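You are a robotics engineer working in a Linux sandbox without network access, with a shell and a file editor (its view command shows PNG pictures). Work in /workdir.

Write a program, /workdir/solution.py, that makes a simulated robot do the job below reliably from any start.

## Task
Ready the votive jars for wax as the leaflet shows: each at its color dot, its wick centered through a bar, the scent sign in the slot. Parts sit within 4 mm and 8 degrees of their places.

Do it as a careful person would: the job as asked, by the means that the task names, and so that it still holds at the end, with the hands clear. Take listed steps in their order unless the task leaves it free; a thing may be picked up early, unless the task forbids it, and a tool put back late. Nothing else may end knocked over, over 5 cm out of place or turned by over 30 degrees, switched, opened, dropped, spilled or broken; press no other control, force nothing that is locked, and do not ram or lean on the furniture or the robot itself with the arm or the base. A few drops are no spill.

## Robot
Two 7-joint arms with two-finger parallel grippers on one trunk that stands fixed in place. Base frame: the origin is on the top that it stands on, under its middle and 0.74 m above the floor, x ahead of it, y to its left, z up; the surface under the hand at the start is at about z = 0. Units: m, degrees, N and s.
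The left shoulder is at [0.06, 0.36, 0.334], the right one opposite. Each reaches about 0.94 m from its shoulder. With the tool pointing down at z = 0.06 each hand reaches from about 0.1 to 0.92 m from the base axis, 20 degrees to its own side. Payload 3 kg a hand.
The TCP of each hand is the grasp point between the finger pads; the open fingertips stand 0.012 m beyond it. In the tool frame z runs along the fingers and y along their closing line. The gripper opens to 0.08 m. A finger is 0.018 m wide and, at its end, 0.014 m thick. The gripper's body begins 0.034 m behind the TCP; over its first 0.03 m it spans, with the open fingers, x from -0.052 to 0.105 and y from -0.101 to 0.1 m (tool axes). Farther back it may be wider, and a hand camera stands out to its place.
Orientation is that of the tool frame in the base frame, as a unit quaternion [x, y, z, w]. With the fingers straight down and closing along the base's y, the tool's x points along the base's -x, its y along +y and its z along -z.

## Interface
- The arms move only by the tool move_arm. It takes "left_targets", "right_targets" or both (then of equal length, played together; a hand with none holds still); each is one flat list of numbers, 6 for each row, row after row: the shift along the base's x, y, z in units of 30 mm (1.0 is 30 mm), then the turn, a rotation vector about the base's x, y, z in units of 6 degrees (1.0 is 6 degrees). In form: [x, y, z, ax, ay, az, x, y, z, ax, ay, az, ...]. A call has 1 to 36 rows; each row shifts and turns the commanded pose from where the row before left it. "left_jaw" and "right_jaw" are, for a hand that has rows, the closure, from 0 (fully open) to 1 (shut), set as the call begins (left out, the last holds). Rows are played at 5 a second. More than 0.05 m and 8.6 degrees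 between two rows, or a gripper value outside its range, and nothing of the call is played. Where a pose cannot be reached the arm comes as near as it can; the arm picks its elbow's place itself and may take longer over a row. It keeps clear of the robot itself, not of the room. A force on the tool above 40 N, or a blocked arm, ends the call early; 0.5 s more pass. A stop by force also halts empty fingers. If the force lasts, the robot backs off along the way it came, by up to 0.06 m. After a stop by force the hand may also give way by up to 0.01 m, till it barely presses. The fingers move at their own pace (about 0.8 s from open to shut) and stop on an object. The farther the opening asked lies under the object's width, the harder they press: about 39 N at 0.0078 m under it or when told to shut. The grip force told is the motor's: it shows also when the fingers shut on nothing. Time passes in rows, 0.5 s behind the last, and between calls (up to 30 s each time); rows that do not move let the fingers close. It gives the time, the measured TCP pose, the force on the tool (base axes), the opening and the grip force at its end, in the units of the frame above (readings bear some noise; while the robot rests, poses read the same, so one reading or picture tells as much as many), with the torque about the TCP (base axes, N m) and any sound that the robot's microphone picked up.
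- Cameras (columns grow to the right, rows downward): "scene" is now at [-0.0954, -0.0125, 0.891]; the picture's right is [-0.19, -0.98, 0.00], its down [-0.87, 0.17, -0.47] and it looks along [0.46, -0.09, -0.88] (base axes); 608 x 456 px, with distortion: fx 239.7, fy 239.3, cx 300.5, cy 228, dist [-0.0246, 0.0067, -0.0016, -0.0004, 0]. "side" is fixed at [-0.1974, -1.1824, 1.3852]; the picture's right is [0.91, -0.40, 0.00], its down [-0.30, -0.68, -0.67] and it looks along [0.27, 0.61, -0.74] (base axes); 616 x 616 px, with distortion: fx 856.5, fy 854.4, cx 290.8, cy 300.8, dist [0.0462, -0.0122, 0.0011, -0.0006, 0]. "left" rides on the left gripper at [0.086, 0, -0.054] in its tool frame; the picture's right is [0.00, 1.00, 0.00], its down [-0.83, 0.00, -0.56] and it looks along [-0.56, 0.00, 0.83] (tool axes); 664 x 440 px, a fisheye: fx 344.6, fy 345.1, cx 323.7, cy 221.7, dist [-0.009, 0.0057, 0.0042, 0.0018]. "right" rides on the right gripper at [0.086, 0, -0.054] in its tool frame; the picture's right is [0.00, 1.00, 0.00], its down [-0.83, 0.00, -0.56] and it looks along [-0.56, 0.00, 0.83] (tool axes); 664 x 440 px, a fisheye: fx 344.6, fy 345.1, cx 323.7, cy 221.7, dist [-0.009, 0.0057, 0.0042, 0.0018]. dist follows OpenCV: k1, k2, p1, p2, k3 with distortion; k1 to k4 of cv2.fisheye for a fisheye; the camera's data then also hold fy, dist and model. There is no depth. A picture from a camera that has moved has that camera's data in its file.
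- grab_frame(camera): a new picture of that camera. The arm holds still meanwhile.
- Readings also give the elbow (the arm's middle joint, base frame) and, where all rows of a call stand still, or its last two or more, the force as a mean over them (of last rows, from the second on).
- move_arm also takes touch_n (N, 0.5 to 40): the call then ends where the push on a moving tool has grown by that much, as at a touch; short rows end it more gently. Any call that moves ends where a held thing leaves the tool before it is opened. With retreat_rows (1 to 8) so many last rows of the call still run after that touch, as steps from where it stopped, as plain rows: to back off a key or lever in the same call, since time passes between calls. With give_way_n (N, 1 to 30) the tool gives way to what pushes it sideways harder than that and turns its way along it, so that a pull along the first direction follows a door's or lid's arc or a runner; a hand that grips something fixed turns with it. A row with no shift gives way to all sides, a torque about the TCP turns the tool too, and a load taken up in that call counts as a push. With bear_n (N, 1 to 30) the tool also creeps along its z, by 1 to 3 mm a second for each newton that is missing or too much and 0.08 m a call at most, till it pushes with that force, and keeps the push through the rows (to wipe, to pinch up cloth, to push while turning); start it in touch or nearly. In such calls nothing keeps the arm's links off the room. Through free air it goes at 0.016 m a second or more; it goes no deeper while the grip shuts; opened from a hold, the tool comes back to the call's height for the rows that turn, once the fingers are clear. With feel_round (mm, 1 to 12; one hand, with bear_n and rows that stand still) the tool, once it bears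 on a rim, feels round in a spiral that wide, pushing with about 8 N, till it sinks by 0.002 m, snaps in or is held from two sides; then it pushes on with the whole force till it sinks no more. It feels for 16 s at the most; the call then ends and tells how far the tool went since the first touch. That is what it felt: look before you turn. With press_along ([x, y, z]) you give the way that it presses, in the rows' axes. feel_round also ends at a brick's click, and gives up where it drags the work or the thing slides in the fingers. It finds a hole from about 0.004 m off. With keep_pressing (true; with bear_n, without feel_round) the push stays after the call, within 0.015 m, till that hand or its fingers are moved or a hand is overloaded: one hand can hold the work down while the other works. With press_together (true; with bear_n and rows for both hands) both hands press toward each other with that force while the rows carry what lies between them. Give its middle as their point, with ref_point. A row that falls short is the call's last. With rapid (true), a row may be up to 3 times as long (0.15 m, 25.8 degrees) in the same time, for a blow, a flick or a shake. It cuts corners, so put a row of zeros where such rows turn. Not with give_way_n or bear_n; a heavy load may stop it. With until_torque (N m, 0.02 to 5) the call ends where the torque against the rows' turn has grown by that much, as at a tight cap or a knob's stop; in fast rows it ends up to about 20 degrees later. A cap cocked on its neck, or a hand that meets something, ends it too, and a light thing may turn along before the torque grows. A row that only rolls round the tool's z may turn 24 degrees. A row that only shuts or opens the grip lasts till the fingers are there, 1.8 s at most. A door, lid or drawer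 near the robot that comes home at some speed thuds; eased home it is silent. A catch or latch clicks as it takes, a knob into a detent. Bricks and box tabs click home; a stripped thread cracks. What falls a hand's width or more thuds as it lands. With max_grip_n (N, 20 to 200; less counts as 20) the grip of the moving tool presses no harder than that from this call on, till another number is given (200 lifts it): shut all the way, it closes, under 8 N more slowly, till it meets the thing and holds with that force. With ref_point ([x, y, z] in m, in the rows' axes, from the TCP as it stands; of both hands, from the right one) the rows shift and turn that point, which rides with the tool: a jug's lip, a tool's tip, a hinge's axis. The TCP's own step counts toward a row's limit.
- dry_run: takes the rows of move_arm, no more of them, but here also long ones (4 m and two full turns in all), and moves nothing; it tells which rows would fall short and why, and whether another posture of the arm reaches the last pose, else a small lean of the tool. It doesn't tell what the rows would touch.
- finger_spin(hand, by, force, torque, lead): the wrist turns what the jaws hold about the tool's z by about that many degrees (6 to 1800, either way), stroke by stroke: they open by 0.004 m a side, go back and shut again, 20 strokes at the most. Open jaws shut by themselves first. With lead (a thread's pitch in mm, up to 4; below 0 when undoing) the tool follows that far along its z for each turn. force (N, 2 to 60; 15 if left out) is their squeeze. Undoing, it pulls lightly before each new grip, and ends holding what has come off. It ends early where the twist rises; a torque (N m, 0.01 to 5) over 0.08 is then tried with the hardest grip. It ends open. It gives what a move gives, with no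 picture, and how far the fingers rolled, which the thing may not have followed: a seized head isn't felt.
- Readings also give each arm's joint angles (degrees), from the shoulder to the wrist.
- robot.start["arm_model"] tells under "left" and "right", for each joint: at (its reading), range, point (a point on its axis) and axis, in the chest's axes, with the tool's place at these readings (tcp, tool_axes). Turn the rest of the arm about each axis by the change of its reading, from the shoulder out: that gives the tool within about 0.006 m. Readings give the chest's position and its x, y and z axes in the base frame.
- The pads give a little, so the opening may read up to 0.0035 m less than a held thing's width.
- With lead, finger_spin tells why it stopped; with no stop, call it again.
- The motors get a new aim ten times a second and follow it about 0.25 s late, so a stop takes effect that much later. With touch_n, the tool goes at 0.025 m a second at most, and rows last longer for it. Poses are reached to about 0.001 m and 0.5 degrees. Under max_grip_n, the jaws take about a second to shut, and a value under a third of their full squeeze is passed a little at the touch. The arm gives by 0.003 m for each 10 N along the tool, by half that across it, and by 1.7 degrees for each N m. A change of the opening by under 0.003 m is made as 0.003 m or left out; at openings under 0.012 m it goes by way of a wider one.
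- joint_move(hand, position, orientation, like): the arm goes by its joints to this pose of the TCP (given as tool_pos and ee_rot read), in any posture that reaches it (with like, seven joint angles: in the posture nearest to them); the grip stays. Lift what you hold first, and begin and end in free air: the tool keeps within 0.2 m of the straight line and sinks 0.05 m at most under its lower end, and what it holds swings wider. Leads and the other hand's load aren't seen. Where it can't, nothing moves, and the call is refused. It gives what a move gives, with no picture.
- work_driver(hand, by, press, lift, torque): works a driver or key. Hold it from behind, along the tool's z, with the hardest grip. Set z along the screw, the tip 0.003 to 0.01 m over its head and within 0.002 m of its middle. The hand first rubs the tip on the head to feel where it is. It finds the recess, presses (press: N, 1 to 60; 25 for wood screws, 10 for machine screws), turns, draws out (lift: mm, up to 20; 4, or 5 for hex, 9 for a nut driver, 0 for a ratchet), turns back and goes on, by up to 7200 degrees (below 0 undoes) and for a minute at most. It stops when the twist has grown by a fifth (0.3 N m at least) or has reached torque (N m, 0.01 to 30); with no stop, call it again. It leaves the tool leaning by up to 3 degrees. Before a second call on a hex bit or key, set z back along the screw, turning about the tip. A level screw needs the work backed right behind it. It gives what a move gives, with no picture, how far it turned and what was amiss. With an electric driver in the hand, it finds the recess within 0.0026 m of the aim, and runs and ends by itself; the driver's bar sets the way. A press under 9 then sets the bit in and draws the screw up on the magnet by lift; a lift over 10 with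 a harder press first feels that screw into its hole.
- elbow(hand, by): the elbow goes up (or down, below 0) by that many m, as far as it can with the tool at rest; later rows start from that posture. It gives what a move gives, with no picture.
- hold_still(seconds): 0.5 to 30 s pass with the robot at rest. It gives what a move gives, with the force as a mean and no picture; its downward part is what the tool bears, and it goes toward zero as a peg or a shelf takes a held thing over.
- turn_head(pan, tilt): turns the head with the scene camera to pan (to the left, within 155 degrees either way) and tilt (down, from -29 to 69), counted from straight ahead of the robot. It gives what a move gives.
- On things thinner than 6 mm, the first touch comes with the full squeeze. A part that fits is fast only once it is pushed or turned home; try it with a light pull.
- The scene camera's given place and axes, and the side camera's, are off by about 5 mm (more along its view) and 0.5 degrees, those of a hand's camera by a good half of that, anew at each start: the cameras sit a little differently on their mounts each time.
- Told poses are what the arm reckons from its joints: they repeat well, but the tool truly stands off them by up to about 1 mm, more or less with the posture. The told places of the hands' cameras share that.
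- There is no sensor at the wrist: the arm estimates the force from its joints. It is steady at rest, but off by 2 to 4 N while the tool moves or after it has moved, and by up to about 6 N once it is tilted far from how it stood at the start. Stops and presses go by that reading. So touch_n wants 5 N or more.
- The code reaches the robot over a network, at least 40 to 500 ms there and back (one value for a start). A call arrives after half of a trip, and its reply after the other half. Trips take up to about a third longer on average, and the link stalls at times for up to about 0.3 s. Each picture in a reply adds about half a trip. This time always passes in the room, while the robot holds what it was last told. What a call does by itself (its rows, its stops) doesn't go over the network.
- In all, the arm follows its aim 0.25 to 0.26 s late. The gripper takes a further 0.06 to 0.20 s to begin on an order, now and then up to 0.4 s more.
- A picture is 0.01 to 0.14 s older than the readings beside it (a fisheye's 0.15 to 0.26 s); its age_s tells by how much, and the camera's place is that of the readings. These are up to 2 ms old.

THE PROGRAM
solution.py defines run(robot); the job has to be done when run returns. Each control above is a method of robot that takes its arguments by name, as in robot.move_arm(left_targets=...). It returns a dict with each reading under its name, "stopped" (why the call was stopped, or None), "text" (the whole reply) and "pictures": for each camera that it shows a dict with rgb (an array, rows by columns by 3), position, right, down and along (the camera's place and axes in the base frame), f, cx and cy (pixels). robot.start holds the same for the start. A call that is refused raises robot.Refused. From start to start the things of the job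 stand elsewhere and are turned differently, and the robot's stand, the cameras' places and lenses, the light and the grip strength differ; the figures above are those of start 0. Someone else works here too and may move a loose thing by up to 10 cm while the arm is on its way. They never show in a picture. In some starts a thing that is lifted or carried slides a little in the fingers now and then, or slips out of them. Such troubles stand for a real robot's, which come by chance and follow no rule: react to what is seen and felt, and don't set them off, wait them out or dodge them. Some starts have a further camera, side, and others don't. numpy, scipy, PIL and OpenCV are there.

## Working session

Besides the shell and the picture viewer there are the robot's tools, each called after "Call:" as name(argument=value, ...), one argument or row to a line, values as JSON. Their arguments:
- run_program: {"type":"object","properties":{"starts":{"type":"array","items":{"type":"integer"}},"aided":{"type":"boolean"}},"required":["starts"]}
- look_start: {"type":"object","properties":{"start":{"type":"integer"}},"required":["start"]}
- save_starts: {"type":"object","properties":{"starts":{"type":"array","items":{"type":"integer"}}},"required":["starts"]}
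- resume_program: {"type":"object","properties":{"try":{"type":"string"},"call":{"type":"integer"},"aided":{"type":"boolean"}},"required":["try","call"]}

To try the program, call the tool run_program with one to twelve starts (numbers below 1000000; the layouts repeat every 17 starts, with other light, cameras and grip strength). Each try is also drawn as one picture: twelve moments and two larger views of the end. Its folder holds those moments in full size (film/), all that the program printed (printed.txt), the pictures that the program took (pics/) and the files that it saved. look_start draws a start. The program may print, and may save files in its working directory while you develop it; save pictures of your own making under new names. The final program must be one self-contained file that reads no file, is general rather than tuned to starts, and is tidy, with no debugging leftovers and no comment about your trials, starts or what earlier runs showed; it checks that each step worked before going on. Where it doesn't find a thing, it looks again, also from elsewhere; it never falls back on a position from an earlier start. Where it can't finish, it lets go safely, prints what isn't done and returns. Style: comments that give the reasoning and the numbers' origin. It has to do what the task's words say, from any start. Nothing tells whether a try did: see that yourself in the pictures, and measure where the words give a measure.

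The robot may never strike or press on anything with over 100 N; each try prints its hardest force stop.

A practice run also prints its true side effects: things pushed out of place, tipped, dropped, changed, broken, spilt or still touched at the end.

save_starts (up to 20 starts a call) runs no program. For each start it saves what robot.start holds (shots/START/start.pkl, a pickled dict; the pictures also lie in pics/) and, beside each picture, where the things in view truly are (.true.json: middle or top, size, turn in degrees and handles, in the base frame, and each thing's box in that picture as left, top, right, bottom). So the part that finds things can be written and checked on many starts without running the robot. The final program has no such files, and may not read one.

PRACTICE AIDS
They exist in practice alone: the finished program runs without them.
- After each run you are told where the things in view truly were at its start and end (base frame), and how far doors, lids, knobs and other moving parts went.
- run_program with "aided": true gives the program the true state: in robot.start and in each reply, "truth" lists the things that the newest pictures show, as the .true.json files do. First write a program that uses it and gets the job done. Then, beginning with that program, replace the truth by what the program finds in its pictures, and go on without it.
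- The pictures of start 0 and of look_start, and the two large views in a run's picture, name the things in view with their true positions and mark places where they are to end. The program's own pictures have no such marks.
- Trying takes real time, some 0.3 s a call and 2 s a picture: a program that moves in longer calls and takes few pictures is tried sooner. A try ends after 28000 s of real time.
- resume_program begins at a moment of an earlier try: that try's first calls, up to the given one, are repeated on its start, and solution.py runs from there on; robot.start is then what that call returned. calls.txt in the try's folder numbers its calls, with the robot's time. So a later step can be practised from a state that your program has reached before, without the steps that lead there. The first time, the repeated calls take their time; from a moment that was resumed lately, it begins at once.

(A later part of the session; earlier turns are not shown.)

```bash
cd /workdir && sed -n 521,1040p solution.py
```

```text
def wick_shape():
    # The stem's foot is hidden in a collar on the tab.
    stem = prism(ring(10) * WICK_RADIUS, (0.008, WICK_HEIGHT), 0.005, WICK_RADIUS)
    outline = [stem[stem[:, POINT, 2] > 0.009], prism(ring(20) * TAB_RADIUS, (0, 0.001), 1, 0.003)]
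    # Lying, it rests on its tab's rim and its tip.
    lean = math.degrees(math.asin((TAB_RADIUS - WICK_RADIUS) / WICK_HEIGHT))
    rests = [Rest(np.eye(4), 0, 0, (0, 0, 0)),
             Rest(shift(z=TAB_RADIUS) @ turn("y", 90 + lean), 360, 1)]
    solids = [cylinder(WICK_RADIUS, (0, WICK_HEIGHT)), cylinder(TAB_RADIUS, (0, 0.001))]
    wick = Shape("wick", "pale", solids, outline, rests, 0.03, 15)
    wick.add_grips(shift(z=WICK_HEIGHT - 0.009), 2 * WICK_RADIUS, 0, [0])
    # A lying wick is 3 to 8 mm off the table, so only the fingers' very ends get round it.
    for z, cost in ((0.048, 1), (0.024, 1.5), (0.068, 1.5)):
        wick.add_grips(shift(z=z), 2 * WICK_RADIUS, cost, np.arange(0.009, 0.016, 0.0015), step=10)
    return wick


def bar_shape():
    half, foot, notch = BAR_LENGTH / 2, 0.030, 0.0275
    profile = np.array([(-half, 0), (-foot, 0), (-notch, BAR_NOTCH), (notch, BAR_NOTCH),
                        (foot, 0), (half, 0), (half, BAR_HEIGHT), (-half, BAR_HEIGHT)])
    body = prism(np.pad(profile, ((0, 0), (0, 1))), (-BAR_WIDTH / 2, BAR_WIDTH / 2), 0.0045, 0.004)
    # The hole is 5 mm wide on top, and sunk to 12 mm underneath.
    outline = [moved(body, turn("x", 90)), mark(ring(12) * 0.0025, BAR_HEIGHT, 1, 0.002),
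               moved(mark(ring(16) * 0.006, -BAR_NOTCH, 1, 0.002), turn("x", 180))]
    rests = [Rest(np.eye(4), 180), Rest(shift(z=half) @ turn("y", 90), 360, 1),
             Rest(shift(z=BAR_WIDTH / 2) @ turn("x", 90), 360, 2),
             Rest(shift(z=BAR_HEIGHT) @ turn("x", 180), 180, 2)]
    ys = (-BAR_WIDTH / 2, BAR_WIDTH / 2)
    solids = [box((-half, half), ys, (BAR_NOTCH, BAR_HEIGHT))]
    solids += [box((side * foot, side * half), ys, (0, BAR_NOTCH)) for side in (-1, 1)]
    bar = Shape("bar", "tan", solids, outline, rests, 0.045, 180)
    for x in (0, -0.014, 0.014, -0.026, 0.026, -0.036, 0.036):
        # Held by its top 4 mm only, it has little to spare if it slides.
        for cost, backs in ((0, [0.004, 0.0095]), (0.9, [0.0125])):
            bar.add_grips(shift(x, 0, 0.009), BAR_WIDTH, cost + 15 * abs(x), backs)
    for x, side in itertools.product((-0.034, 0.034), (-90, 90)):
        bar.add_grips(shift(x, 0, BAR_HEIGHT / 2) @ turn("x", side), BAR_HEIGHT, 1, [0.003, 0.008])
    return bar


def plain_box(name, colour, size, spacing, inset, spot_size, other_rests=()):
    xs, ys, zs = (-size[0] / 2, size[0] / 2), (-size[1] / 2, size[1] / 2), (0, size[2])
    return Shape(name, colour, [box(xs, ys, zs)], [prism(rectangle(xs, ys), zs, spacing, inset)],
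                 [Rest(np.eye(4), 180), *other_rests], spot_size, 180)


def sign_shape():
    fallen = [Rest(shift(z=SIGN_LENGTH / 2) @ turn("y", 90), 360, 1),
              Rest(shift(z=SIGN_THICKNESS / 2) @ turn("x", -90), 180, 2),
              Rest(shift(z=SIGN_HEIGHT) @ turn("y", 180), 180, 2)]
    sign = plain_box("sign", "dark", (SIGN_LENGTH, SIGN_THICKNESS, SIGN_HEIGHT), 0.004, 0.002, 0.08,
                     fallen)
    # Both faces bear the print. Still, the one that was in front stays there if that is easy.
    sign.spin_costs[1] = 1.2
    # The hand's camera has it edge-on. Only its short edges then tell where it is, so these
    # get more points, and a grip costs more if it doesn't show one of the lower two.
    short = sign.outline[np.abs(sign.outline[:, TANGENT, 1]) > 0.9]
    sign.outline = np.vstack([sign.outline] + [moved(short, shift(y=y)) for y in (-4e-4, 4e-4)])
    for x in (0, -0.022, 0.022, -0.031, 0.031):
        sign.add_grips(shift(x, 0, SIGN_HEIGHT), SIGN_THICKNESS, 10 * abs(x),
                       [-0.003, 0.001, 0.004])
    for index, grip in enumerate(sign.grips):
        foot = (math.copysign(SIGN_LENGTH / 2, grip.pose[0, 0]), 0, 0)
        beyond = (grip.pose @ CAMERA_MOUNT)[0, 3] / foot[0] > 1.4
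        if not (beyond and share_in_view(apply(inverse(grip.pose), [foot]), grip.width)):
            sign.grips[index] = grip._replace(cost=grip.cost + 1.2)
    # Lying flat, it is taken across its long edges with the fingers' very ends.
    for x, side in itertools.product((0.018, 0.03), (-90, 90)):
        sign.add_grips(shift(x, 0, SIGN_HEIGHT / 2) @ turn("x", side), SIGN_HEIGHT, 1.5,
                       np.arange(0.0105, 0.015, 0.001), step=10)
    return sign


def tray_shape():
    xs, ys = (-0.0522, 0.0747), (-0.150, 0.150)
    body = prism(rectangle(xs, ys), (0, TRAY_TOP), 0.008, 0.004)
    # The foot's edge lies in the tray's own shadow; only the top's edges are sharp.
    outline = [body[body[:, OTHER_FACE, 2] > 0.5],
               mark(rectangle((SLOT_X - 0.00315, SLOT_X + 0.00315), (-0.041, 0.041)),
                    TRAY_TOP, 0.005, 0.003)]
    outline += [mark(ring(16) * 0.007 + (DOT_X, i * RECESS_SPACING, 0), TRAY_TOP, 1, 0.002)
                for i in (-1, 0, 1)]
    lugs = box((-0.011, 0.011), (-0.169, 0.169), (0, 0.005))
    return Shape("tray", "cream", [box(xs, ys, (0, TRAY_TOP)), lugs], outline,
                 [Rest(np.eye(4), 360, 0, (DOT_X, 0, TRAY_TOP))], 0.02, spot_colour="dot")


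def leaflet_shape():
    """A board that leans back at 60 degrees from its origin, on a foot and a prop."""
    lean, xs, ys = turn("y", -60.2), (0, 0.305), (-0.21, 0.21)
    board = prism(rectangle(xs, ys), (-0.004, 0), 0.015, 0.004)
    solids = [box(xs, ys, (-0.05, 0)).at(lean), box((0.002, 0.195), ys, (0, 0.006)),
              box((0.1, 0.195), ys, (0, 0.17))]
    return Shape("leaflet", "cream", solids, [moved(board[board[:, OTHER_FACE, 2] > 0.5], lean)])


JARS = {colour: jar_shape(colour) for colour in COLOURS}
JAR_WALL = [box((0.024, JAR_RADIUS), (-0.008, 0.008), (0, JAR_HEIGHT)).at(turn("z", angle))
            for angle in range(0, 360, 30)]
WICK, BAR, SIGN = wick_shape(), bar_shape(), sign_shape()
TRAY, LEAFLET = tray_shape(), leaflet_shape()
BLOCK = plain_box("sign block", "tan", (0.094, 0.032, 0.026), 0.005, 0.004, 0.06)
WAX_BOX = plain_box("wax box", "tan", (0.16, 0.10, 0.14), 0.012, 0.006, 0.2)
TIN = Shape("oil tin", "olive", [cylinder(0.035, (0, 0.11))],
            [prism(ring(24) * 0.035, (0, 0.11), 0.01, 0.016)], [Rest(np.eye(4), 0)], 0.1)


# ----------------------------------------------------------------------------
# Seeing. A thing is first sought by its colour, then its outline is fitted to edges.
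# ----------------------------------------------------------------------------

def camera_pose(picture):
    left, _, right = np.linalg.svd(np.array([picture[k] for k in ("right", "down", "along")]).T)
    return pose_of(picture["position"], left @ right)


def ramp(values, low, high):
    return np.clip((values - low) / (high - low), 0, 1)


def colour_maps(image):
    """How much each pixel looks like each material, in a picture where the tray is white.

    Hues are shares of the brightness, so shade changes little. Measured (red, yellow):
    table (0.10, 0.05), bars (0.07, 0.09), amber (0.20, 0.18), green (-0.26, 0.19),
    blue (-0.10, -0.28); the table has a third of the tray's brightness.
    """
    total = image.sum(2) + 0.05
    red, yellow = (image[..., 0] - image[..., 1]) / total, (image[..., 1] - image[..., 2]) / total
    warm, bright = red + yellow, total / 3
    maps = {"amber": ramp(warm, 0.22, 0.30) * ramp(yellow, 0.09, 0.13) * ramp(red, 0.11, 0.15),
            "green": ramp(-red, 0.04, 0.10) * ramp(yellow, 0.0, 0.05) * ramp(-warm, -0.14, -0.08),
            "blue": ramp(-yellow, 0.05, 0.13) * ramp(-warm, 0.10, 0.18),
            "tan": (ramp(yellow - 0.6 * red, 0.012, 0.04) * ramp(red, 0.02, 0.045)
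                    * ramp(-red, -0.17, -0.13) * ramp(bright, 0.2, 0.35)),
            "cream": ramp(-np.hypot(red, yellow), -0.10, -0.06) * ramp(bright, 0.48, 0.62),
            "dark": (ramp(-np.hypot(red + 0.015, yellow + 0.025), -0.09, -0.05)
                     * ramp(-bright, -0.46, -0.36)),
            "olive": ramp(-red, 0.01, 0.04) * ramp(yellow, 0.11, 0.16) * ramp(warm, 0.03, 0.08)}
    # A thin wick is told from the table's sheen by being lighter than what lies round it.
    # Before the tray, which is as light, it only stands out as a thin line.
    blue, greyish = image[..., 2], ramp(-np.hypot(red, yellow), -0.14, -0.09)
    around, beside = (cv2.medianBlur(np.clip(blue * 160, 0, 255).astype(np.uint8), width) / 160
                      for width in (61, 15))
    maps["pale"] = greyish * ramp(blue - np.minimum(around, 0.45), 0.08, 0.2)
    maps["thin"] = greyish * ramp(np.abs(blue - beside), 0.04, 0.12) * ramp(blue, 0.3, 0.42)
    maps["dot"] = np.maximum.reduce([maps[colour] for colour in COLOURS])
    return {name: values.astype(np.float32) for name, values in maps.items()}


def sample(image, pixels):
    flat = np.asarray(pixels, np.float32).reshape(-1, 2)
    rows = np.pad(flat, ((0, -len(flat) % 256 or 256), (0, 0))).reshape(-1, 256, 2)
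    values = cv2.remap(image, rows, None, cv2.INTER_LINEAR, borderMode=cv2.BORDER_REPLICATE)
    return values.reshape(-1, *image.shape[2:])[:len(flat)].reshape(pixels.shape[:-1]
                                                                    + image.shape[2:])


def silhouette(outline, eyes):
    """Which edge points show from which eye, and their outward directions across the view."""
    rays = outline[:, POINT] - eyes[:, None]
    facing = [(rays * outline[:, face]).sum(2) < 0 for face in (FACE, OTHER_FACE)]
    # An edge that runs toward the eye crowds all its points into a few pixels.
    crosswise = np.abs((unit(rays) * outline[:, TANGENT]).sum(2)) < 0.95
    eye, edge = np.nonzero((facing[0] != facing[1]) & crosswise)
    outward = unit(np.cross(outline[edge, TANGENT], rays[eye, edge]))
    return eye, edge, outward * np.sign((outward * outline[edge, OUTWARD]).sum(1))[:, None]


class Camera:
    """What is learnt about a hand's camera during the job."""

    def __init__(self):
        self.mount_error = np.eye(4)    # from the told pose to the true one
        self.white = None               # the tray's colour in its pictures


class View:
    """One fisheye picture, with the robot's solids as they stood when it was taken."""

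    def __init__(self, picture, told, camera, screens):
        self.picture, self.told, self.camera, self.screens = picture, told, camera, screens
        self.focal = np.array([picture["f"], picture["fy"]])
        self.centre = np.array([picture["cx"], picture["cy"]])
        self.size = np.array(picture["rgb"].shape[1::-1])
        # The lens as a table from the angle off the axis to the radius in the picture.
        self.angles = np.linspace(0, 1.4, 700)
        self.radii = self.angles * np.polyval([*picture["dist"][::-1], 1], self.angles ** 2)
        self.grid = np.stack(np.meshgrid(*[np.arange(0, n, 4) for n in self.size]), -1)
        self.free = ~self.covered(screens)
        rgb = picture["rgb"].astype(np.float32)
        if camera.white is None:
            camera.white = self._tray_colour(rgb)
        self.image = cv2.GaussianBlur(rgb / camera.white, (0, 0), 0.7)
        self.maps = colour_maps(self.image)

    def _tray_colour(self, rgb):
        """Tray and leaflet are the lightest things on the table."""
        points = self.on_level(self.grid, 0)
        colours = rgb[::4, ::4][self.free & within_table(points) & (np.abs(points[..., 1]) < 0.45)]
        lightness = colours.min(1)
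        return np.median(colours[lightness > 0.9 * np.percentile(lightness, 96)], 0)

    @property
    def pose(self):
        return self.told @ self.camera.mount_error

    def to_pixels(self, local):
        side = np.hypot(local[..., 0], local[..., 1]) + 1e-12
        radius = np.interp(np.arctan2(side, local[..., 2]), self.angles, self.radii)
        return self.centre + self.focal * local[..., :2] * (radius / side)[..., None]

    def to_rays(self, pixels):
        offsets = (pixels - self.centre) / self.focal
        angle = np.interp(norm(offsets), self.radii, self.angles)[..., None]
        return np.concatenate([unit(offsets) * np.sin(angle), np.cos(angle)], -1)

    def project(self, points):
        return self.to_pixels(apply(inverse(self.pose), points))

    def on_level(self, pixels, z):
        pose = self.pose
        rays = self.to_rays(pixels) @ pose[:3, :3].T
        return pose[:3, 3] + rays * ((z - pose[2, 3]) / np.minimum(rays[..., 2:], -1e-3))

    def inside(self, pixels, margin=4):
        # The picture's corners lie outside the lens's circle.
        return (((pixels > margin) & (pixels < self.size - 1 - margin)).all(-1)
                & (norm((pixels - self.centre) / self.focal) < 1.08))

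    def hidden(self, points, solids):
        return hidden_from(self.pose[:3, 3], points, solids)

    def covered(self, solids):
        """Every fourth pixel: whether one of the solids stands before the table there."""
        points = self.on_level(self.grid, 0).reshape(-1, 3)
        return self.hidden(points, solids).reshape(self.grid.shape[:2])

    def find_edges(self, shape, pose, reach, solids):
        """Seeks the picture's edge within reach (pixels) of each visible point of the outline."""
        relative = inverse(self.pose) @ pose
        _, edge, outward = silhouette(shape.outline, inverse(relative)[None, :3, 3])
        outline = shape.outline[edge]
        pixels = self.to_pixels(apply(relative, outline[:, POINT]))
        own = placed(shape.solids, pose, -0.0006)
        seen = self.inside(pixels) & ~self.hidden(apply(pose, outline[:, POINT]),
                                                  self.screens + solids + own)
        outline, outward, pixels = outline[seen], outward[seen], pixels[seen]
        across = unit(self.to_pixels(apply(relative, outline[:, POINT] + 1e-4 * outward)) - pixels)
        offsets = np.arange(-reach - 3, reach + 3.1, 0.5)
        line = pixels[:, None] + offsets[:, None] * across[:, None]
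        sideways = across[:, None, ::-1] * (1.2, -1.2)
        profile = sum(sample(self.image, line + i * sideways) for i in (-1, 0, 1)) / 3
        likeness = sample(self.maps[shape.colour], line)
        # Slope and colour step at each offset within reach, and one more on either side.
        slope = norm(profile[:, 7:-3] - profile[:, 3:-7])
        inner = np.maximum.reduce([likeness[:, i:i - 10] for i in (0, 2, 4)])
        step = (inner - likeness[:, 10:])[:, 1:-1]
        before, here, after = slope[:, :-2], slope[:, 1:-1], slope[:, 2:]
        offsets = offsets[6:-6]
        # The grain of the pictures makes slopes up to about 0.03.
        merit = ((here >= before) & (here > after) & (here > 0.03)) * here / (here + 0.06)
        merit = merit * np.clip(0.5 + step * (outline[:, INSET, 2:] > 0), 0.25, None)
        best = (merit * np.exp(-(offsets / reach) ** 2)).argmax(1)
        pick = np.arange(len(best)), best
        # A parabola through the steepest sample and its neighbours places the edge between them.
        bend = np.minimum((before - 2 * here + after)[pick], -1e-9)
        offset = offsets[best] + 0.25 * (before - after)[pick] / bend
        found = merit[pick] > 0.05
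        rays = self.to_rays(pixels + offset[:, None] * across)
        normals = unit(np.cross(outline[:, TANGENT] @ relative[:3, :3].T, rays))
        normals *= np.sign((normals @ relative[:3, :3] * outward).sum(1))[:, None]
        inner, outer = [sample(self.maps[shape.colour], self.to_pixels(apply(
            relative, outline[:, POINT] + outward * by))) for by in (-outline[:, INSET, 2:], 0.003)]
        return Edges(outline[found, POINT], normals[found], offset[found], len(outline),
                     (inner - outer)[outline[:, INSET, 2] > 0])


class Patches:
    """Where a view shows a colour, apart from what the robot and the known solids cover."""

    def __init__(self, view, colour, solids):
        self.view, self.likeness = view, view.maps[colour]
        self.free = (view.free & ~view.covered(placed(solids, np.eye(4), 0.002))).astype(np.float32)
        # The blurred rim of a known thing must not pass for a thin one.
        clear = np.pad(cv2.resize(self.free, None, fx=4, fy=4)[1:, 1:] > 0.99, (0, 1))
        self.unclaimed = self.likeness * clear[:view.size[1], :view.size[0]]
        self._grown = {}

    def shows(self, pixels):
        return self.view.inside(pixels) & (sample(self.free, pixels / 4) > 0.9)

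    def grown(self, radius):
        if radius not in self._grown:
            disc = cv2.getStructuringElement(cv2.MORPH_ELLIPSE, (2 * radius + 1,) * 2)
            self._grown[radius] = cv2.dilate(self.unclaimed, disc)
        return self._grown[radius]

    def match(self, shape, poses, slack):
        """For each pose, the summed step of colour across the outline, and the points seen.

        With slack, the outline may be off by about that much.
        """
        outline, view = shape.outline[shape.outline[:, INSET, 2] > 0][::3], self.view
        relative = inverse(view.pose) @ poses
        eyes = -np.einsum("nji,nj->ni", relative[:, :3, :3], relative[:, :3, 3])
        which, edge, outward = silhouette(outline, eyes)
        points = np.einsum("nij,nj->ni", relative[which, :3, :3], outline[edge, POINT])
        points += relative[which, :3, 3]
        outward = np.einsum("nij,nj->ni", relative[which, :3, :3], outward)
        inner = view.to_pixels(points - outward * outline[edge, INSET, 2:])
        outer = view.to_pixels(points + outward * (0.002 + slack))
        grow = round(view.focal[0] * slack / np.median(norm(relative[:, :3, 3])))
        seen = self.shows(outer)
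        step = (sample(self.grown(grow), inner) - sample(self.likeness, outer)) * seen
        return np.bincount(which, step, len(poses)), np.bincount(which, seen, len(poses))


# Points of a shape, the planes through the camera in which the picture shows them, how far
# (pixels) from where they were expected, how many were sought, and the steps of colour there.
Edges = collections.namedtuple("Edges", "points normals offsets sought steps")
# A fitted pose, the share of its visible outline that lies on edges, the mean step of
# colour across it, and how many points of it were visible.
Fit = collections.namedtuple("Fit", "pose sharp colour points")


def within_table(points):
    """The part of the table that the arms can work on."""
    return (points[..., 0] > -0.03) & (points[..., 0] < 0.72) & (np.abs(points[..., 1]) < 0.85)


def fit_outline(shape, pose, views, solids, slack, frame=None, reaches=(5, 3, 2, 2), camera=None):
    """Least squares of the outline against the views' edges.

    slack holds what is expected of the pose's error: three shifts (m) and three turns
    (degrees) in the given frame. With camera, that camera's mount is fitted too.
    """
    frame = shift(*apply(pose, shape.middle)) if frame is None else frame
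    # After the pose come the pixels by which blur and glare make the thing look larger all
    # round, and the mount, which is told to about 4 mm and half a degree.
    spread = np.r_[slack[:3], np.radians(slack[3:]), 0.5, [0.004] * 3, np.radians([0.5] * 3)]
    count = 13 if camera else 7
    total = np.zeros(13)
    if camera:
        total[7:] = np.r_[camera.mount_error[:3, 3],
                          Rotation.from_matrix(camera.mount_error[:3, :3]).as_rotvec()]
    for reach in reaches:
        found = [view.find_edges(shape, pose, reach, solids) for view in views]
        for _ in range(3):
            matrix, vector = np.diag(spread ** -2.0), -total / spread ** 2
            for view, edges in zip(views, found):
                local = apply(inverse(view.pose) @ pose, edges.points)
                normals = edges.normals * (view.focal[0] / norm(local))[:, None]
                misses = (normals * local).sum(1) + total[6]
                to_frame = inverse(frame) @ view.pose
                turned = normals @ to_frame[:3, :3].T
                slopes = np.c_[turned, np.cross(apply(to_frame, local), turned),
                               np.ones(len(local)), -normals, -np.cross(local, normals)]
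                slopes[:, 7:] *= view.camera is camera
                # Neighbouring edge points err together, so each counts as good to a pixel.
                weights = 1 / (1 + (misses / (0.3 * reach)) ** 2)
                matrix += slopes.T @ (slopes * weights[:, None])
                vector -= slopes.T @ (misses * weights)
            step = np.linalg.solve(matrix[:count, :count], vector[:count])
            total[:count] += step
            pose = frame @ nudge(step) @ inverse(frame) @ pose
            if camera:
                camera.mount_error = nudge(total[7:])
    return rate(shape, pose, views, solids)


def rate(shape, pose, views, solids):
    found = [view.find_edges(shape, pose, 2, solids) for view in views]
    sought = sum(edges.sought for edges in found)
    offsets = np.concatenate([edges.offsets for edges in found])
    # Blur and glare may make it look larger or smaller all round, by about half a pixel.
    bias = np.clip(offsets.sum() / (len(offsets) + 1), -0.5, 0.5)
    sharp = (np.abs(offsets - bias) < 1.2).sum() / max(sought, 1)
    steps = np.concatenate([edges.steps for edges in found])
    return Fit(pose, sharp, steps.sum() / max(len(steps), 1), sought)


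def colour_scores(shape, poses, patches, slack):
    steps, counts = np.hstack([np.sum([each.match(shape, part, slack) for each in patches], 0)
                               for part in np.array_split(poses, 1 + len(poses) // 3000)])
    # A pose that shows little should not win by a few lucky points.
    return steps / (counts + 3 + 3 * len(patches))


def shaken(shape, poses, slack, random):
    """The poses, each shifted and turned about its middle at random by about slack."""
    steps, result = random.normal(size=(len(poses), 6)) * slack, poses.copy()
    turns = Rotation.from_rotvec(steps[:, 3:], degrees=True).as_matrix()
    result[:, :3, :3] = turns @ poses[:, :3, :3]
    result[:, :3, 3] += steps[:, :3] + (poses - result)[:, :3, :3] @ shape.middle
    return result


def climb(shape, poses, patches, slack, crowd=150):
    """The best match in colour near the given poses, by ever closer random trials."""
    # Colour doesn't tell a millimetre, so what is known that well is left as it is.
    random, slack = np.random.default_rng(0), slack * (slack > 0.001)
    for scale in (1, 0.6, 0.35, 0.2, 0.1):
        parents = poses[random.integers(len(poses), size=crowd)]
        trials = np.concatenate([poses, shaken(shape, parents, slack * scale, random)])
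        scores = colour_scores(shape, trials, patches, min(0.006, max(slack[:3]) * scale / 2))
        poses = trials[np.argsort(-scores)[:6]]
    return poses[0]


def quality(fit):
    """A thing in plain view gets 1.0 to 1.4, an outline laid at random about 0.5."""
    return fit.sharp + fit.colour / 2


def evidence(fit):
    """Grows with the length of outline explained."""
    return fit.points * (quality(fit) - 0.5)


def is_sure(fit):
    """Before the cream tray, glass and wicks make hardly any step of colour.

    The fewer points show, the better they have to fit.
    """
    return fit.points > 3 and max(quality(fit), fit.sharp) > 0.74 + 1 / (fit.points + 1)


def is_gone(fit):
    """Stray edges meet up to a third of the outline of a thing that isn't there."""
    return fit.sharp < 0.4


def likeliest(expected, other):
    """The expected fit, unless the other one is clearly better, and not by hiding a poor part."""
    shows_enough = other.points > 0.6 * expected.points and evidence(other) > evidence(expected)
    return other if shows_enough and quality(other) > quality(expected) + 0.1 else expected


def follow(shape, pose, views, solids, slack):
    """Fits a shape that is expected near a pose."""
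    patches = [Patches(view, shape.colour, []) for view in views]
    return likeliest(*(fit_outline(shape, start, views, solids, slack, reaches=(8, 5, 3, 2))
                       for start in (pose, climb(shape, pose[None], patches, slack))))


def fit_held(shape, expected, tool, view, solids):
    """Fits a held thing. Between the pads it can only slide and turn about the closing line."""
    firm = [fit_outline(shape, expected, [view], solids,
                        np.array([5e-4, 0.001, 5e-4, 0.5, 0.5, 0.5]), tool, (reach, 3, 2))
            for reach in (3, 7)]
    slides = [tool @ turn("y", angle) @ inverse(tool) for angle in (0, -4, 4, -9, 9)]
    slides += [shift(z=-0.004) @ slide for slide in slides[:3]]
    slides += [shift(*x * tool[:3, 0]) for x in (-0.003, 0.003)]
    slid = [fit_outline(shape, slide @ expected, [view], solids,
                        np.array([0.002, 0.001, 0.002, 0.5, 4, 0.5]), tool, reaches=(7, 4, 3, 2))
            for slide in slides]
    # Most of the outline would slide along itself; what runs along the closing line tells.
    telling = copy.copy(shape)
    telling.outline = shape.outline[np.abs(
        shape.outline[:, TANGENT] @ expected[:3, :3].T @ tool[:3, 1]) > 0.7]

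    def merit(fit):
        part = rate(telling, fit.pose, [view], solids)
        distance, angle = shape.error(fit.pose, expected)
        return (quality(fit) + part.sharp * part.points / (part.points + 2)
                - 20 * distance - angle / 60)

    firm, best = max(firm, key=merit), max(slid, key=merit)
    has_slid = is_sure(best) and best.points >= 15 and merit(best) > merit(firm) + 0.15
    return best if has_slid else firm


def flat_slack(shape, pose, shift_by, turn_by):
    """The slack of a thing that lies on a level top, whose height the arm tells to 1 mm."""
    stands = shape.is_round and abs(pose[2, 2]) > 0.9
    return np.array([shift_by, shift_by, 0.0007, 0.1, 0.1, 0.01 if stands else turn_by])


def at_height_of(pose, fit):
    """A top's height is known better than it is seen: small changes would only add up."""
    rise = (fit.pose - pose)[2, 3]
    return fit._replace(pose=shift(z=-rise) @ fit.pose) if abs(rise) < 0.002 else fit


def candidates_at_rest(shape, rest, patches, area):
    """Poses of a shape in one of its rests, wherever the views show the colour of its spot."""
    spot, places = rest.spot, []
    for each in patches:
        view = each.view
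        width = 1 + round(view.focal[0] * shape.spot_size / (view.pose[2, 3] - spot[2]))
        small = cv2.morphologyEx(each.unclaimed, cv2.MORPH_TOPHAT, np.ones((width, width)))
        places.append(view.on_level(np.argwhere(small > 0.5)[:, ::-1], spot[2]))
    places, cell = np.vstack(places), max(0.005, shape.spot_size / 10)
    places = np.unique((places[area(places), :2] / cell).round(), axis=0) * cell
    places, votes = np.c_[places, np.full(len(places), spot[2])], 0
    # Most of the views that show a place have to show the colour there.
    for each in patches:
        pixels = each.view.project(places)
        votes += each.shows(pixels) * (sample(each.grown(4), pixels) - 0.5)
    spun = np.array([turn("z", yaw) @ shift(*-spot[:2]) @ rest.pose
                     for yaw in range(0, rest.period or 1, 15)])
    poses = np.repeat(spun[None], (votes > 0).sum(), 0)
    poses[:, :, :2, 3] += places[votes > 0, None, :2]
    return poses.reshape(-1, 4, 4)


def settled(shape, flat, views, solids):
    """The level fit, unless it is poor, the thing touches another, and a leaning fit is better."""
    if (flat.sharp > 0.8 or len(views) < 2
            or clearance(flat.pose[None], shape.solids, solids, 0.01)[0] > 0.006):
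        return flat
    about, fits = shift(*apply(flat.pose, shape.middle)), []
    for tilt in [np.eye(4)] + [shift(z=0.002) @ turn(axis, angle)
                               for axis in "xy" for angle in (-10, 10)]:
        fits.append(fit_outline(shape, about @ tilt @ inverse(about) @ flat.pose, views, solids,
                                np.array([0.003] * 3 + [6, 6, 3]), reaches=(8, 5, 3, 2)))
    return likeliest(flat, max(fits, key=quality))
```

```bash
cd /workdir && sed -n 1041,1540p solution.py
```

```text
def best_fit_near(shape, poses, rests, scores, patches, solids):
    """Tries each way of lying among the poses, the usual one first, and each end for end."""
    views, fits = [each.view for each in patches], []
    reach = max(0.004, shape.spot_size / 15)
    for index in range(len(shape.rests)):
        own = np.where(rests == index, scores, -1)
        best = [poses[i] for i in np.argsort(-own)[:12] if own[i] > 0.5 * scores.max()]
        trials = []
        for pose in best[:1] + [pose for pose in best if apart(pose, best[0])[1] > 60][:1]:
            slack = flat_slack(shape, pose, reach, 8)
            trials.append(fit_outline(shape, climb(shape, pose[None], patches, slack, crowd=60),
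                                      views, solids, slack))
        if trials:
            fit = at_height_of(best[0], max(trials, key=evidence))
            may_lean = shape.grips and quality(fit) > 0.6
            fits.append(settled(shape, fit, views, solids) if may_lean else fit)
    return functools.reduce(likeliest, fits)


def search(shape, views, solids, count=1, area=within_table):
    """Up to count fits of a shape at rest on the table, apart from the known solids."""
    spots = [Patches(view, shape.spot_colour, solids) for view in views]
    groups = [candidates_at_rest(shape, rest, spots, area) for rest in shape.rests]
    rests = np.repeat(np.arange(len(groups)), [len(group) for group in groups])
    poses, plain, doubtful, scores = np.concatenate(groups), [], [], None
    for _ in range(count + 3):
        if scores is None and len(poses):
            patches = [Patches(view, shape.colour, solids) for view in views]
            scores = colour_scores(shape, poses, patches, max(0.004, shape.spot_size / 20))
            poses, rests, scores = (values[scores > 0.2] for values in (poses, rests, scores))
        if not len(poses):
            break
        # Poses that overlap the best one are rivals for the same patch of colour.
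        frames = poses @ shape.solids[0].pose
        best = frames[scores.argmax()]
        near = clearance(poses, shape.solids[:1], placed(shape.solids[:1], poses[scores.argmax()]),
                         0.02) < 0.012
        keep = ~near | (norm((frames - best)[:, :3, 3]) > 0.02)
        fit = best_fit_near(shape, poses[near], rests[near], scores[near], patches, solids)
        poses, rests, scores = poses[keep], rests[keep], scores[keep]
        if quality(fit) > 1:
            # What it covers is spoken for, so the other poses are scored anew.
            plain.append(fit)
            solids, scores = solids + placed(shape.solids, fit.pose), None
        elif is_sure(fit) and fit.colour > 0.1 and fit.points >= 15:
            doubtful.append(fit)
    # A doubtful fit counts only if it has a place and a colour of its own.
    found = sorted(plain, key=evidence, reverse=True)
    for fit in sorted(doubtful, key=evidence, reverse=True):
        patches = [Patches(view, shape.colour, solids) for view in views]
        if colour_scores(shape, fit.pose[None], patches, 0.002)[0] > 0.2 and all(
                clearance(fit.pose[None], shape.solids, placed(shape.solids, other.pose), 0.01)[0]
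                > -0.001 for other in found):
            found.append(fit)
            solids = solids + placed(shape.solids, fit.pose)
    return found[:count]


def candidates_anyhow(shape, patches, solids, centre):
    """Poses, in any attitude near a point, that fill room where the views agree on the colour."""
    cell, random = 0.004, np.random.default_rng(0)
    corner, counts = np.r_[centre[:2] - 0.18, 0.002], np.array([90, 90, 30])
    points, votes = corner + cell * np.indices(counts).reshape(3, -1).T, 0
    for each in patches:
        pixels = each.view.project(points)
        seen = each.shows(pixels) & ~each.view.hidden(points, solids)
        votes += seen * (2 * sample(each.grown(3), pixels) - 1)
    anchors, votes = points[votes > 1.2], votes.reshape(counts)
    if not len(anchors):
        return np.zeros((0, 4, 4))
    core = np.vstack([apply(solid.pose, solid.samples) for solid in shape.solids])
    core = shape.middle + 0.9 * (core[::max(1, len(core) // 20)] - shape.middle)

    def score(poses):
        cells = ((apply(poses, core) - corner) / cell).round().astype(int)
        within = cells.clip(0, counts - 1)
        return np.where((cells == within).all(2), votes[tuple(within.T)].T, -1).mean(1)

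    poses = np.tile(np.eye(4), (60000, 1, 1))
    poses[:, :3, :3] = Rotation.from_quat(random.normal(size=(len(poses), 4))).as_matrix()
    poses[:, :3, 3] = random.choice(anchors, len(poses)) - np.einsum(
        "nij,nj->ni", poses[:, :3, :3], random.choice(core, len(poses)))
    poses = poses[np.argsort(-score(poses))[:400]]
    for scale in (1, 1, 0.6, 0.6, 0.3, 0.3):
        slack = scale * np.array([0.005] * 3 + [10] * 3)
        trials = np.array([poses] + [shaken(shape, poses, slack, random) for _ in range(30)])
        poses = trials[np.argmax([score(each) for each in trials], 0), np.arange(len(poses))]
    return poses[np.argsort(-score(poses))]


def search_anyhow(shape, views, solids, masks, centre):
    """The best fit, if any, of a shape that has fallen on or against other things near a point.

    Colour is disregarded where one of the masks (solids) shows.
    """
    if shape is WICK:
        shape = copy.copy(shape)
        shape.colour = "thin"
    patches = [Patches(view, shape.colour, masks) for view in views]
    slack, random, fits = np.array([0.003] * 3 + [5] * 3), np.random.default_rng(0), []

    def fitted(pose):
        return fit_outline(shape, pose, views, solids, slack, reaches=(8, 5, 3, 2))

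    def touches(pose, play):
        return clearance(pose[None], shape.solids, solids, 0.02)[0] < play

    poses = list(candidates_anyhow(shape, patches, solids, centre))
    while poses and len(fits) < 16:
        first = poses[0]
        if touches(first, 0.008):
            fits.append(fitted(climb(shape, first[None], patches, slack, crowd=60)))
        poses = [pose for pose in poses if np.any(np.greater(shape.error(pose, first), (0.01, 20)))]
    # Colour tells where it is better than which way round, so the edges have the last word.
    flips = [shift(*shape.middle) @ turn(axis, angle) @ shift(*-shape.middle)
             for axis in "xy" for angle in range(45, 360, 45)]
    for _ in range(3 if fits else 0):
        fits += map(fitted, max(fits, key=evidence).pose @ flips)
        copies = np.array([max(fits, key=evidence).pose] * 16)
        fits += map(fitted, shaken(shape, copies, slack, random))
    fits = [fit for fit in fits if is_sure(fit) and fit.points > 40 and touches(fit.pose, 0.004)]
    return sorted(fits, key=evidence)[-1:]


def sprig_up(pose, views, solids):
    """The sign's outline is the same upside down, but its green sprig is in the upper half."""
    sprig = [(x, 0, z) for x in (-0.005, 0, 0.005) for z in np.arange(0.036, 0.055, 0.003)]

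    def greenness(trial):
        points = apply(trial, sprig)
        return sum(sample(view.maps["green"], view.project(points))
                   @ ~view.hidden(points, solids + view.screens) for view in views)

    return max((pose, pose @ shift(z=SIGN_HEIGHT) @ turn("y", 180)), key=greenness)


# ----------------------------------------------------------------------------
# Moving an arm
# ----------------------------------------------------------------------------

class Trouble(Exception):
    """A step did not work; the message tells what was seen or felt."""


class NoWay(Trouble):
    """No free way was found; the hand has touched nothing."""


TRAVEL_GAP = 0.016      # kept from everything in free air: pose errors and cut corners
ROW_LENGTH, ROW_TURN = 0.04, 8.0        # a row may have 0.05 m and 8.6 degrees
HOVER = 0.05            # this far back from a grip, the fingertips are clear of the thing
PARTS_HEIGHT = 0.12     # no part reaches higher, even a wick that stands on the tray
TOUCH = 9               # N: well over the 2 to 4 N by which the force of a moving arm is off
SHIFT_UNIT, TURN_UNIT, MOST_ROWS = 0.03, 6.0, 36


def rows_between(poses):
    shifts = np.diff(poses[:, :3, 3], axis=0) / SHIFT_UNIT
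    turns = Rotation.from_matrix(poses[1:, :3, :3] @ poses[:-1, :3, :3].transpose(0, 2, 1))
    return np.hstack([shifts, turns.as_rotvec(degrees=True) / TURN_UNIT])


def straight(start, goal, step):
    """Poses on the straight line, both ends included."""
    distance, angle = apart(start, goal)
    shares = np.linspace(0, 1, 1 + max(1, math.ceil(max(distance / step, angle / ROW_TURN))))
    spin = Rotation.from_matrix(goal[:3, :3] @ start[:3, :3].T).as_rotvec()
    poses = np.tile(start, (len(shares), 1, 1))
    poses[:, :3, :3] = Rotation.from_rotvec(np.outer(shares, spin)).as_matrix() @ start[:3, :3]
    poses[:, :3, 3] += np.outer(shares, goal[:3, 3] - start[:3, 3])
    return poses


class Arm:
    def __init__(self, bench, hand):
        self.bench, self.hand = bench, hand
        start = bench.robot.start
        self.model = ArmModel(start["arm_model"][hand], start["chest position"])
        self.pose = shift(*self.model.chest) @ self.model.tool
        self.mount = inverse(self.pose) @ camera_pose(start["pictures"][hand])
        self.camera = Camera()
        self.load, self.grip = None, None   # what is held, and its pose in the tool frame
        self.width, self.source = 0.0, None     # the width held, and where the load stood
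        self.way_out = None                 # from among things, the pose in free air
        self.at_rest = True
        self.parked_solids = []

    def reading(self, name):
        return self.bench.readings[f"{self.hand}_{name}"]

    @property
    def angles(self):
        return np.array(self.reading("joint angles"))

    @property
    def opening(self):
        return self.reading("opening")

    def holds(self):
        """The pads give a little, and empty fingers read about 0."""
        return max(self.width - 0.0035, 0.001) < self.opening < self.width + 0.002

    def own_solids(self):
        return self.model.links(self.angles) + placed(HAND_BODY + fingers(self.opening), self.pose)

    def carried(self):
        load = placed(self.load.shape.solids, self.grip) if self.load else []
        return HAND_BODY + fingers(self.opening) + load

    def judge(self, poses, carried, obstacles, enough=0.03):
        """Ease and least gap of arm, hand and load at each pose."""
        ease, gaps = self.model.room(poses, obstacles, enough)
        hand = clearance(poses, carried, obstacles + self.model.pedestal, enough)
        return ease, np.minimum(gaps, hand)

    def grade(self, poses, opening, obstacles, rise, planning=True):
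        """What it costs to work at each pose: infinite where it can't be done.

        An empty hand comes and goes along its fingers; a load goes straight up or down by rise.
        A plan keeps some room in reserve, since a thing is never held just as planned, unless
        the job is stuck for want of that room.
        """
        # Fingers at most 80 degrees from straight down, closing within 28 degrees of level.
        reserve = planning and not self.bench.is_stuck
        down, least_ease, least_gap = (0.17, 0.05, 0.003) if reserve else (0.07, -0.1, 0.0005)
        costs = np.where((-poses[:, 2, 2] > down) & (np.abs(poses[:, 2, 1]) < 0.47), 0, np.inf)
        for up, back in ((0, 0), (0, HOVER), (rise, 0), (0, HOVER / 2), (rise / 2, 0)):
            index = np.flatnonzero(np.isfinite(costs))
            if not len(index):
                break
            trial = shift(z=up) @ poses[index] @ shift(z=-back)
            ease, gaps = self.judge(trial, HAND_BODY, obstacles, 0.02)
            tips = clearance(trial, fingers(opening), obstacles, 0.005)
            cost = (1.5 * (1 - ease) ** 2 + 2.5 * (1 - gaps / 0.02) ** 2
                    + 0.5 * (1 - tips / 0.005) ** 2)
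            cost[(ease < least_ease) | (gaps < least_gap) | (tips < least_gap - 0.0023)] = np.inf
            costs[index] = np.maximum(costs[index], cost)
        return costs

    # Ways are planned in (radius, azimuth, height, yaw against the azimuth, pitch, roll)
    # about the shoulder. A line in these goes round the pedestal and winds no joint up.

    def _polar(self, pose):
        x, y, z, yaw, pitch, roll = states_of(pose)[0]
        offset = (x, y) - self.model.shoulder[:2]
        azimuth = heading(offset)
        return np.array([norm(offset), azimuth, z, wrap(yaw - azimuth), pitch, roll])

    def _poses(self, polar):
        radius, azimuth, z, yaw, pitch, roll = np.atleast_2d(polar).T
        x = self.model.shoulder[0] + radius * np.cos(np.radians(azimuth))
        y = self.model.shoulder[1] + radius * np.sin(np.radians(azimuth))
        return tool_poses(np.stack([x, y, z, yaw + azimuth, pitch, roll], 1))

    @staticmethod
    def _extent(a, b):
        """Upper bounds of the tool's travel and turn between polar states."""
        step = b - a
        arc = np.maximum(a[..., 0], b[..., 0]) * np.radians(step[..., 1])
        return (np.sqrt(step[..., 0] ** 2 + arc ** 2 + step[..., 2] ** 2),
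                np.hypot(step[..., 1] + step[..., 3], step[..., 4]) + np.abs(step[..., 5]))

    def _leg(self, a, b, step, angle):
        travel, turning = self._extent(a, b)
        return self._poses(np.linspace(a, b, 1 + max(1, math.ceil(max(travel / step,
                                                                      turning / angle)))))

    def route(self, start, goal, carried, obstacles):
        """The shortest free chain of polar states over a few likely ones, or None."""
        ends = np.array([self._polar(start), self._polar(goal)])
        nodes = list(ends)
        for height in (0.07, 0.11, 0.15, 0.2, 0.27, 0.36, 0.46):
            for radius, azimuth, z, yaw, pitch, roll in ends:
                if height > z - 0.02:
                    nodes += [(radius, azimuth, height, yaw, pitch, roll),
                              (np.clip(radius, 0.36, 0.5), azimuth, height, yaw, pitch / 2, 0)]
            middle = ends.mean(0)
            nodes += [(radius, middle[1], height, middle[3], middle[4], 0)
                      for radius in (0.28, 0.38, 0.5)]
        nodes = np.array(nodes, float)
        end_poses = self._poses(ends)
        end_ease, end_gaps = self.judge(end_poses, carried, obstacles)
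        if end_ease[1] < -0.1 or end_gaps[1] < 0:
            return None

        def is_free(poses):
            # Either end may be tighter than free air; the demand grows away from it.
            away = norm(poses[:, None, :3, 3] - end_poses[:, :3, 3])
            ease, gaps = self.judge(poses, carried, obstacles, TRAVEL_GAP)
            return ((gaps >= np.minimum(TRAVEL_GAP, (end_gaps - 0.002 + away / 8).min(1)))
                    & (ease >= np.minimum(0.1, (end_ease - 0.1 + away).min(1))))

        nodes = np.vstack([ends, nodes[2:][is_free(self._poses(nodes[2:]))]])
        travel, turning = self._extent(nodes[:, None], nodes[None])
        costs = np.hypot(travel, turning * ROW_LENGTH / ROW_TURN / 2) + 0.02
        proven = set()
        for _ in range(120):
            totals, before = dijkstra(costs, indices=0, return_predecessors=True)
            if np.isinf(totals[1]):
                break
            chain = [1]
            while chain[0]:
                chain.insert(0, before[chain[0]])
            for leg in zip(chain, chain[1:]):
                if leg not in proven and not is_free(self._leg(*nodes[list(leg)], 0.015, 6)).all():
                    costs[leg] = costs[leg[::-1]] = np.inf
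                    break
                proven.add(leg)
            else:
                return nodes[chain]
        return None

    def reaches(self, poses):
        """Asks the robot whether it could follow these poses from where it stands."""
        keep = np.unique(np.linspace(0, len(poses) - 1, MOST_ROWS).round().astype(int))
        rows = rows_between(np.concatenate([[self.pose], poses[keep]]))
        reply = self.bench.robot.dry_run(**{f"{self.hand}_targets": rows.ravel().tolist()})
        return not any("fall short" in key for key in reply)

    def order(self, control, **arguments):
        """Has the robot move this arm; returns why it stopped early, if it did."""
        self.bench.readings, self.at_rest = control(**arguments), False
        self.pose = pose_of(self.reading("tool_pos"),
                            Rotation.from_quat(self.reading("ee_rot")).as_matrix())
        return self.bench.readings["stopped"]

    def play(self, rows, **options):
        for first in range(0, len(rows), MOST_ROWS):
            part = {f"{self.hand}_targets": np.ravel(rows[first:first + MOST_ROWS]).tolist()}
            stopped = self.order(self.bench.robot.move_arm, **part, **options)
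            if stopped:
                return stopped
        return None

    def unwind(self):
        """Brings the elbow back up, in steps so small that the tool stays within 5 mm."""
        place = dict(position=self.pose[:3, 3].tolist(),
                     orientation=Rotation.from_matrix(self.pose[:3, :3]).as_quat().tolist())
        with contextlib.suppress(self.bench.robot.Refused):
            for _ in range(6):
                like = self.model.unwound(self.angles)
                if (self.model.winding(like) > self.model.winding(self.angles) - 0.2
                        or self.order(self.bench.robot.joint_move, hand=self.hand,
                                      like=like.tolist(), **place)):
                    break

    def slide(self, goal, step=0.02, **options):
        """Goes straight to a pose; returns why it stopped early, if it did."""
        return self.play(rows_between(straight(self.pose, goal, step)), **options)

    def feel_down(self, poses):
        """Goes gently through poses till something stops it; tells whether nothing did."""
        for pose in poses:
            stopped = self.slide(pose, 0.002, touch_n=TOUCH)
            # A call that ends just short of the touch force leaves the arm bent by 2 to 3 mm.
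            if stopped or (self.pose - pose)[2, 3] > 0.002:
                return False
        return True

    def come_out(self):
        if self.way_out is not None:
            self.slide(self.way_out, 0.012)
            self.way_out = None

    def rise_clear(self):
        """Goes straight up till the hand is above anything that may stand on the table."""
        self.come_out()
        lowest = min(apply(self.pose @ solid.pose, solid.samples)[:, 2].min() - solid.pad
                     for solid in self.carried())
        if lowest < PARTS_HEIGHT + TRAVEL_GAP:
            self.slide(shift(z=PARTS_HEIGHT + TRAVEL_GAP - lowest) @ self.pose)

    def stretch(self, poses):
        """How many of the poses the arm can follow before it has to be unwound."""
        postures = itertools.accumulate(poses, self.model.follow, initial=self.angles)
        allowed = max(1, self.model.winding(self.angles) + 0.5)
        return sum(1 for _ in itertools.takewhile(
            lambda angles: self.model.winding(angles) < allowed, postures)) - 1

    def travel(self, goal, opening=None):
        """Goes to a pose through free air, with the empty fingers going to an opening."""
        self.come_out()
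        carried = self.carried() + (fingers(opening) if opening is not None else [])
        chain = self.route(self.pose, goal, carried, self.bench.obstacles(self))
        if chain is None:
            raise NoWay(f"the {self.hand} hand has no free way")
        # Each leg repeats the pose before it: that row of rest keeps the corner sharp.
        step = ROW_LENGTH * (0.7 if self.load else 1)
        poses = np.concatenate([self._leg(a, b, step, ROW_TURN) for a, b in zip(chain, chain[1:])])
        ahead, stopped = poses[1:], None
        while len(ahead) and not stopped:
            if self.stretch(ahead) < len(ahead):
                self.unwind()
            part, ahead = np.split(ahead, [max(3, self.stretch(ahead))])
            if not self.reaches(part):
                raise NoWay(f"the {self.hand} arm would fall short")
            stopped = self.play(rows_between(np.concatenate([[self.pose], part])),
                                **({} if opening is None else self.jaw(opening)))
        distance, angle = apart(self.pose, goal)
        # A call also stops where the load is lost; the hand then stays above where it fell.
        if stopped and (not self.load or self.holds()):
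            self.back_off(poses[:len(poses) - len(ahead)])
        if stopped or distance > 0.008 or angle > 3:
            raise Trouble(f"the {self.hand} hand ended {1000 * distance:.0f} mm and "
                          f"{angle:.0f} degrees off its goal ({stopped or 'no stop'})")

    def back_off(self, poses):
        """Goes back along a way that something unknown has barred, and shuns that place."""
        index = norm(np.array([apart(pose, self.pose) for pose in poses])
                     / (ROW_LENGTH, ROW_TURN)).argmin()
        place = cylinder(0.03, (-0.1, 0)).at(poses[min(index + 1, len(poses) - 1)])
        for pose in poses[:index][::-1][:3]:
            self.slide(pose)
        if clearance(self.pose[None], self.carried(), [place], 0.01)[0] > 0:
            self.bench.shunned.append(place)

    def jaw(self, opening):
        return {f"{self.hand}_jaw": float(np.clip(1 - opening / FULL_OPENING, 0, 1))}

    def set_fingers(self, opening, **options):
        """The rows of rest cover the gripper's delay and its slow, force-limited closing."""
        self.play(np.zeros((7 if opening == 0 else 3, 6)), **self.jaw(opening), **options)

    def look(self):
        """A picture at rest. It is up to 0.26 s old, and the arm as much behind its aim."""
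        if not self.at_rest:
            self.bench.readings = self.bench.robot.hold_still(seconds=0.5)
            self.at_rest = True
        picture = self.bench.robot.grab_frame(camera=self.hand)["pictures"][self.hand]
        # The camera's axes are told more finely than the tool's. Its place is up to 2 mm off
        # along the base's axes, which no fit of the mount makes up for; the tool's place is not.
        self.pose = pose_of(self.reading("tool_pos"),
                            (camera_pose(picture) @ inverse(self.mount))[:3, :3])
        other = self.bench.other(self)
        screens = placed(HAND_BODY[:3] + fingers(self.opening), self.pose, 0.001)
        screens += self.model.links(self.angles)
        screens += placed(other.own_solids(), np.eye(4), 0.002)
        screens += placed(self.model.pedestal + other.model.pedestal + HEAD_POST, np.eye(4), 0.006)
        return View(picture, self.pose @ self.mount, self.camera, screens)

    def pose_to_see(self, point, distance, yaw, pitch):
        """The tool's pose that shows a point in the open upper part of the picture."""
        pose = tool_poses((0, 0, 0, yaw, pitch, 0))[0]
        seen = apply(pose @ self.mount, distance * unit(np.array([0, -0.1, 1])))
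        return shift(*point - seen) @ pose

    @property
    def parking_pose(self):
        """High in front of the shoulder, so that the other arm passes below."""
        return tool_poses((*self.model.shoulder[:2] + (0.30, 0), 0.52, 0, 30, 0))[0]

    @property
    def is_parked(self):
        return apart(self.pose, self.parking_pose)[0] < 0.02

    def park(self):
        if not self.is_parked:
            self.travel(self.parking_pose)
        self.parked_solids = self.own_solids()


# ----------------------------------------------------------------------------
# The bench: what is known about the things, and looking for them
# ----------------------------------------------------------------------------

class Thing:
    def __init__(self, shape, pose):
        self.shape, self.pose = shape, pose
        self.is_vouched = False     # seen just now from several sides
        self.is_doubtful = False    # it may have fallen, so it isn't sure which way up it is

    def solids(self):
        return placed(self.shape.solids, self.pose)

    @property
    def middle(self):
        return apply(self.pose, self.shape.middle)

    @property
    def points(self):
        return apply(self.pose, self.shape.outline[:, POINT])


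# A pose of an arm's tool for looking at something, and the direction of that look.
Viewpoint = collections.namedtuple("Viewpoint", "merit arm pose ray")

STOCK = {**dict.fromkeys(JARS.values(), 1), BLOCK: 1, SIGN: 1, BAR: 3, WICK: 3}
TABLE = box((-2, 2), (-2, 2), (-1, 0))
# Where things may be that have not been seen. The leaflet is 0.27 m high.
ANY_PART = box((-2, 2), (-2, 2), (-1, PARTS_HEIGHT))
ANY_LEAFLET = box((0.42, 2), (-2, 2), (-1, 0.28))
# The tray is screwed to the table, so the room is told from it, with 0.01 to 0.02 m to spare:
# the walls behind and to the left, and a shelf with its brackets on the one behind.
WALLS = [box((0.42, 2), (-2, 2), (-1, 2)), box((-2, 2), (0.80, 2), (-1, 2)),
         box((0.27, 2), (-2, 2), (0.645, 2))]
# Parts are sought well inside the table's edges, which look like wicks before the pale walls.
WORK_AREA = box((-0.38, 0.38), (-0.62, 0.62), (-1, 1))
# The leaflet and the supplies stand behind the parts. One that isn't found keeps its side shut.
PROPS = {LEAFLET: box((0.1, 0.45), (-0.4, 0.4), (0, 0.28)),
```

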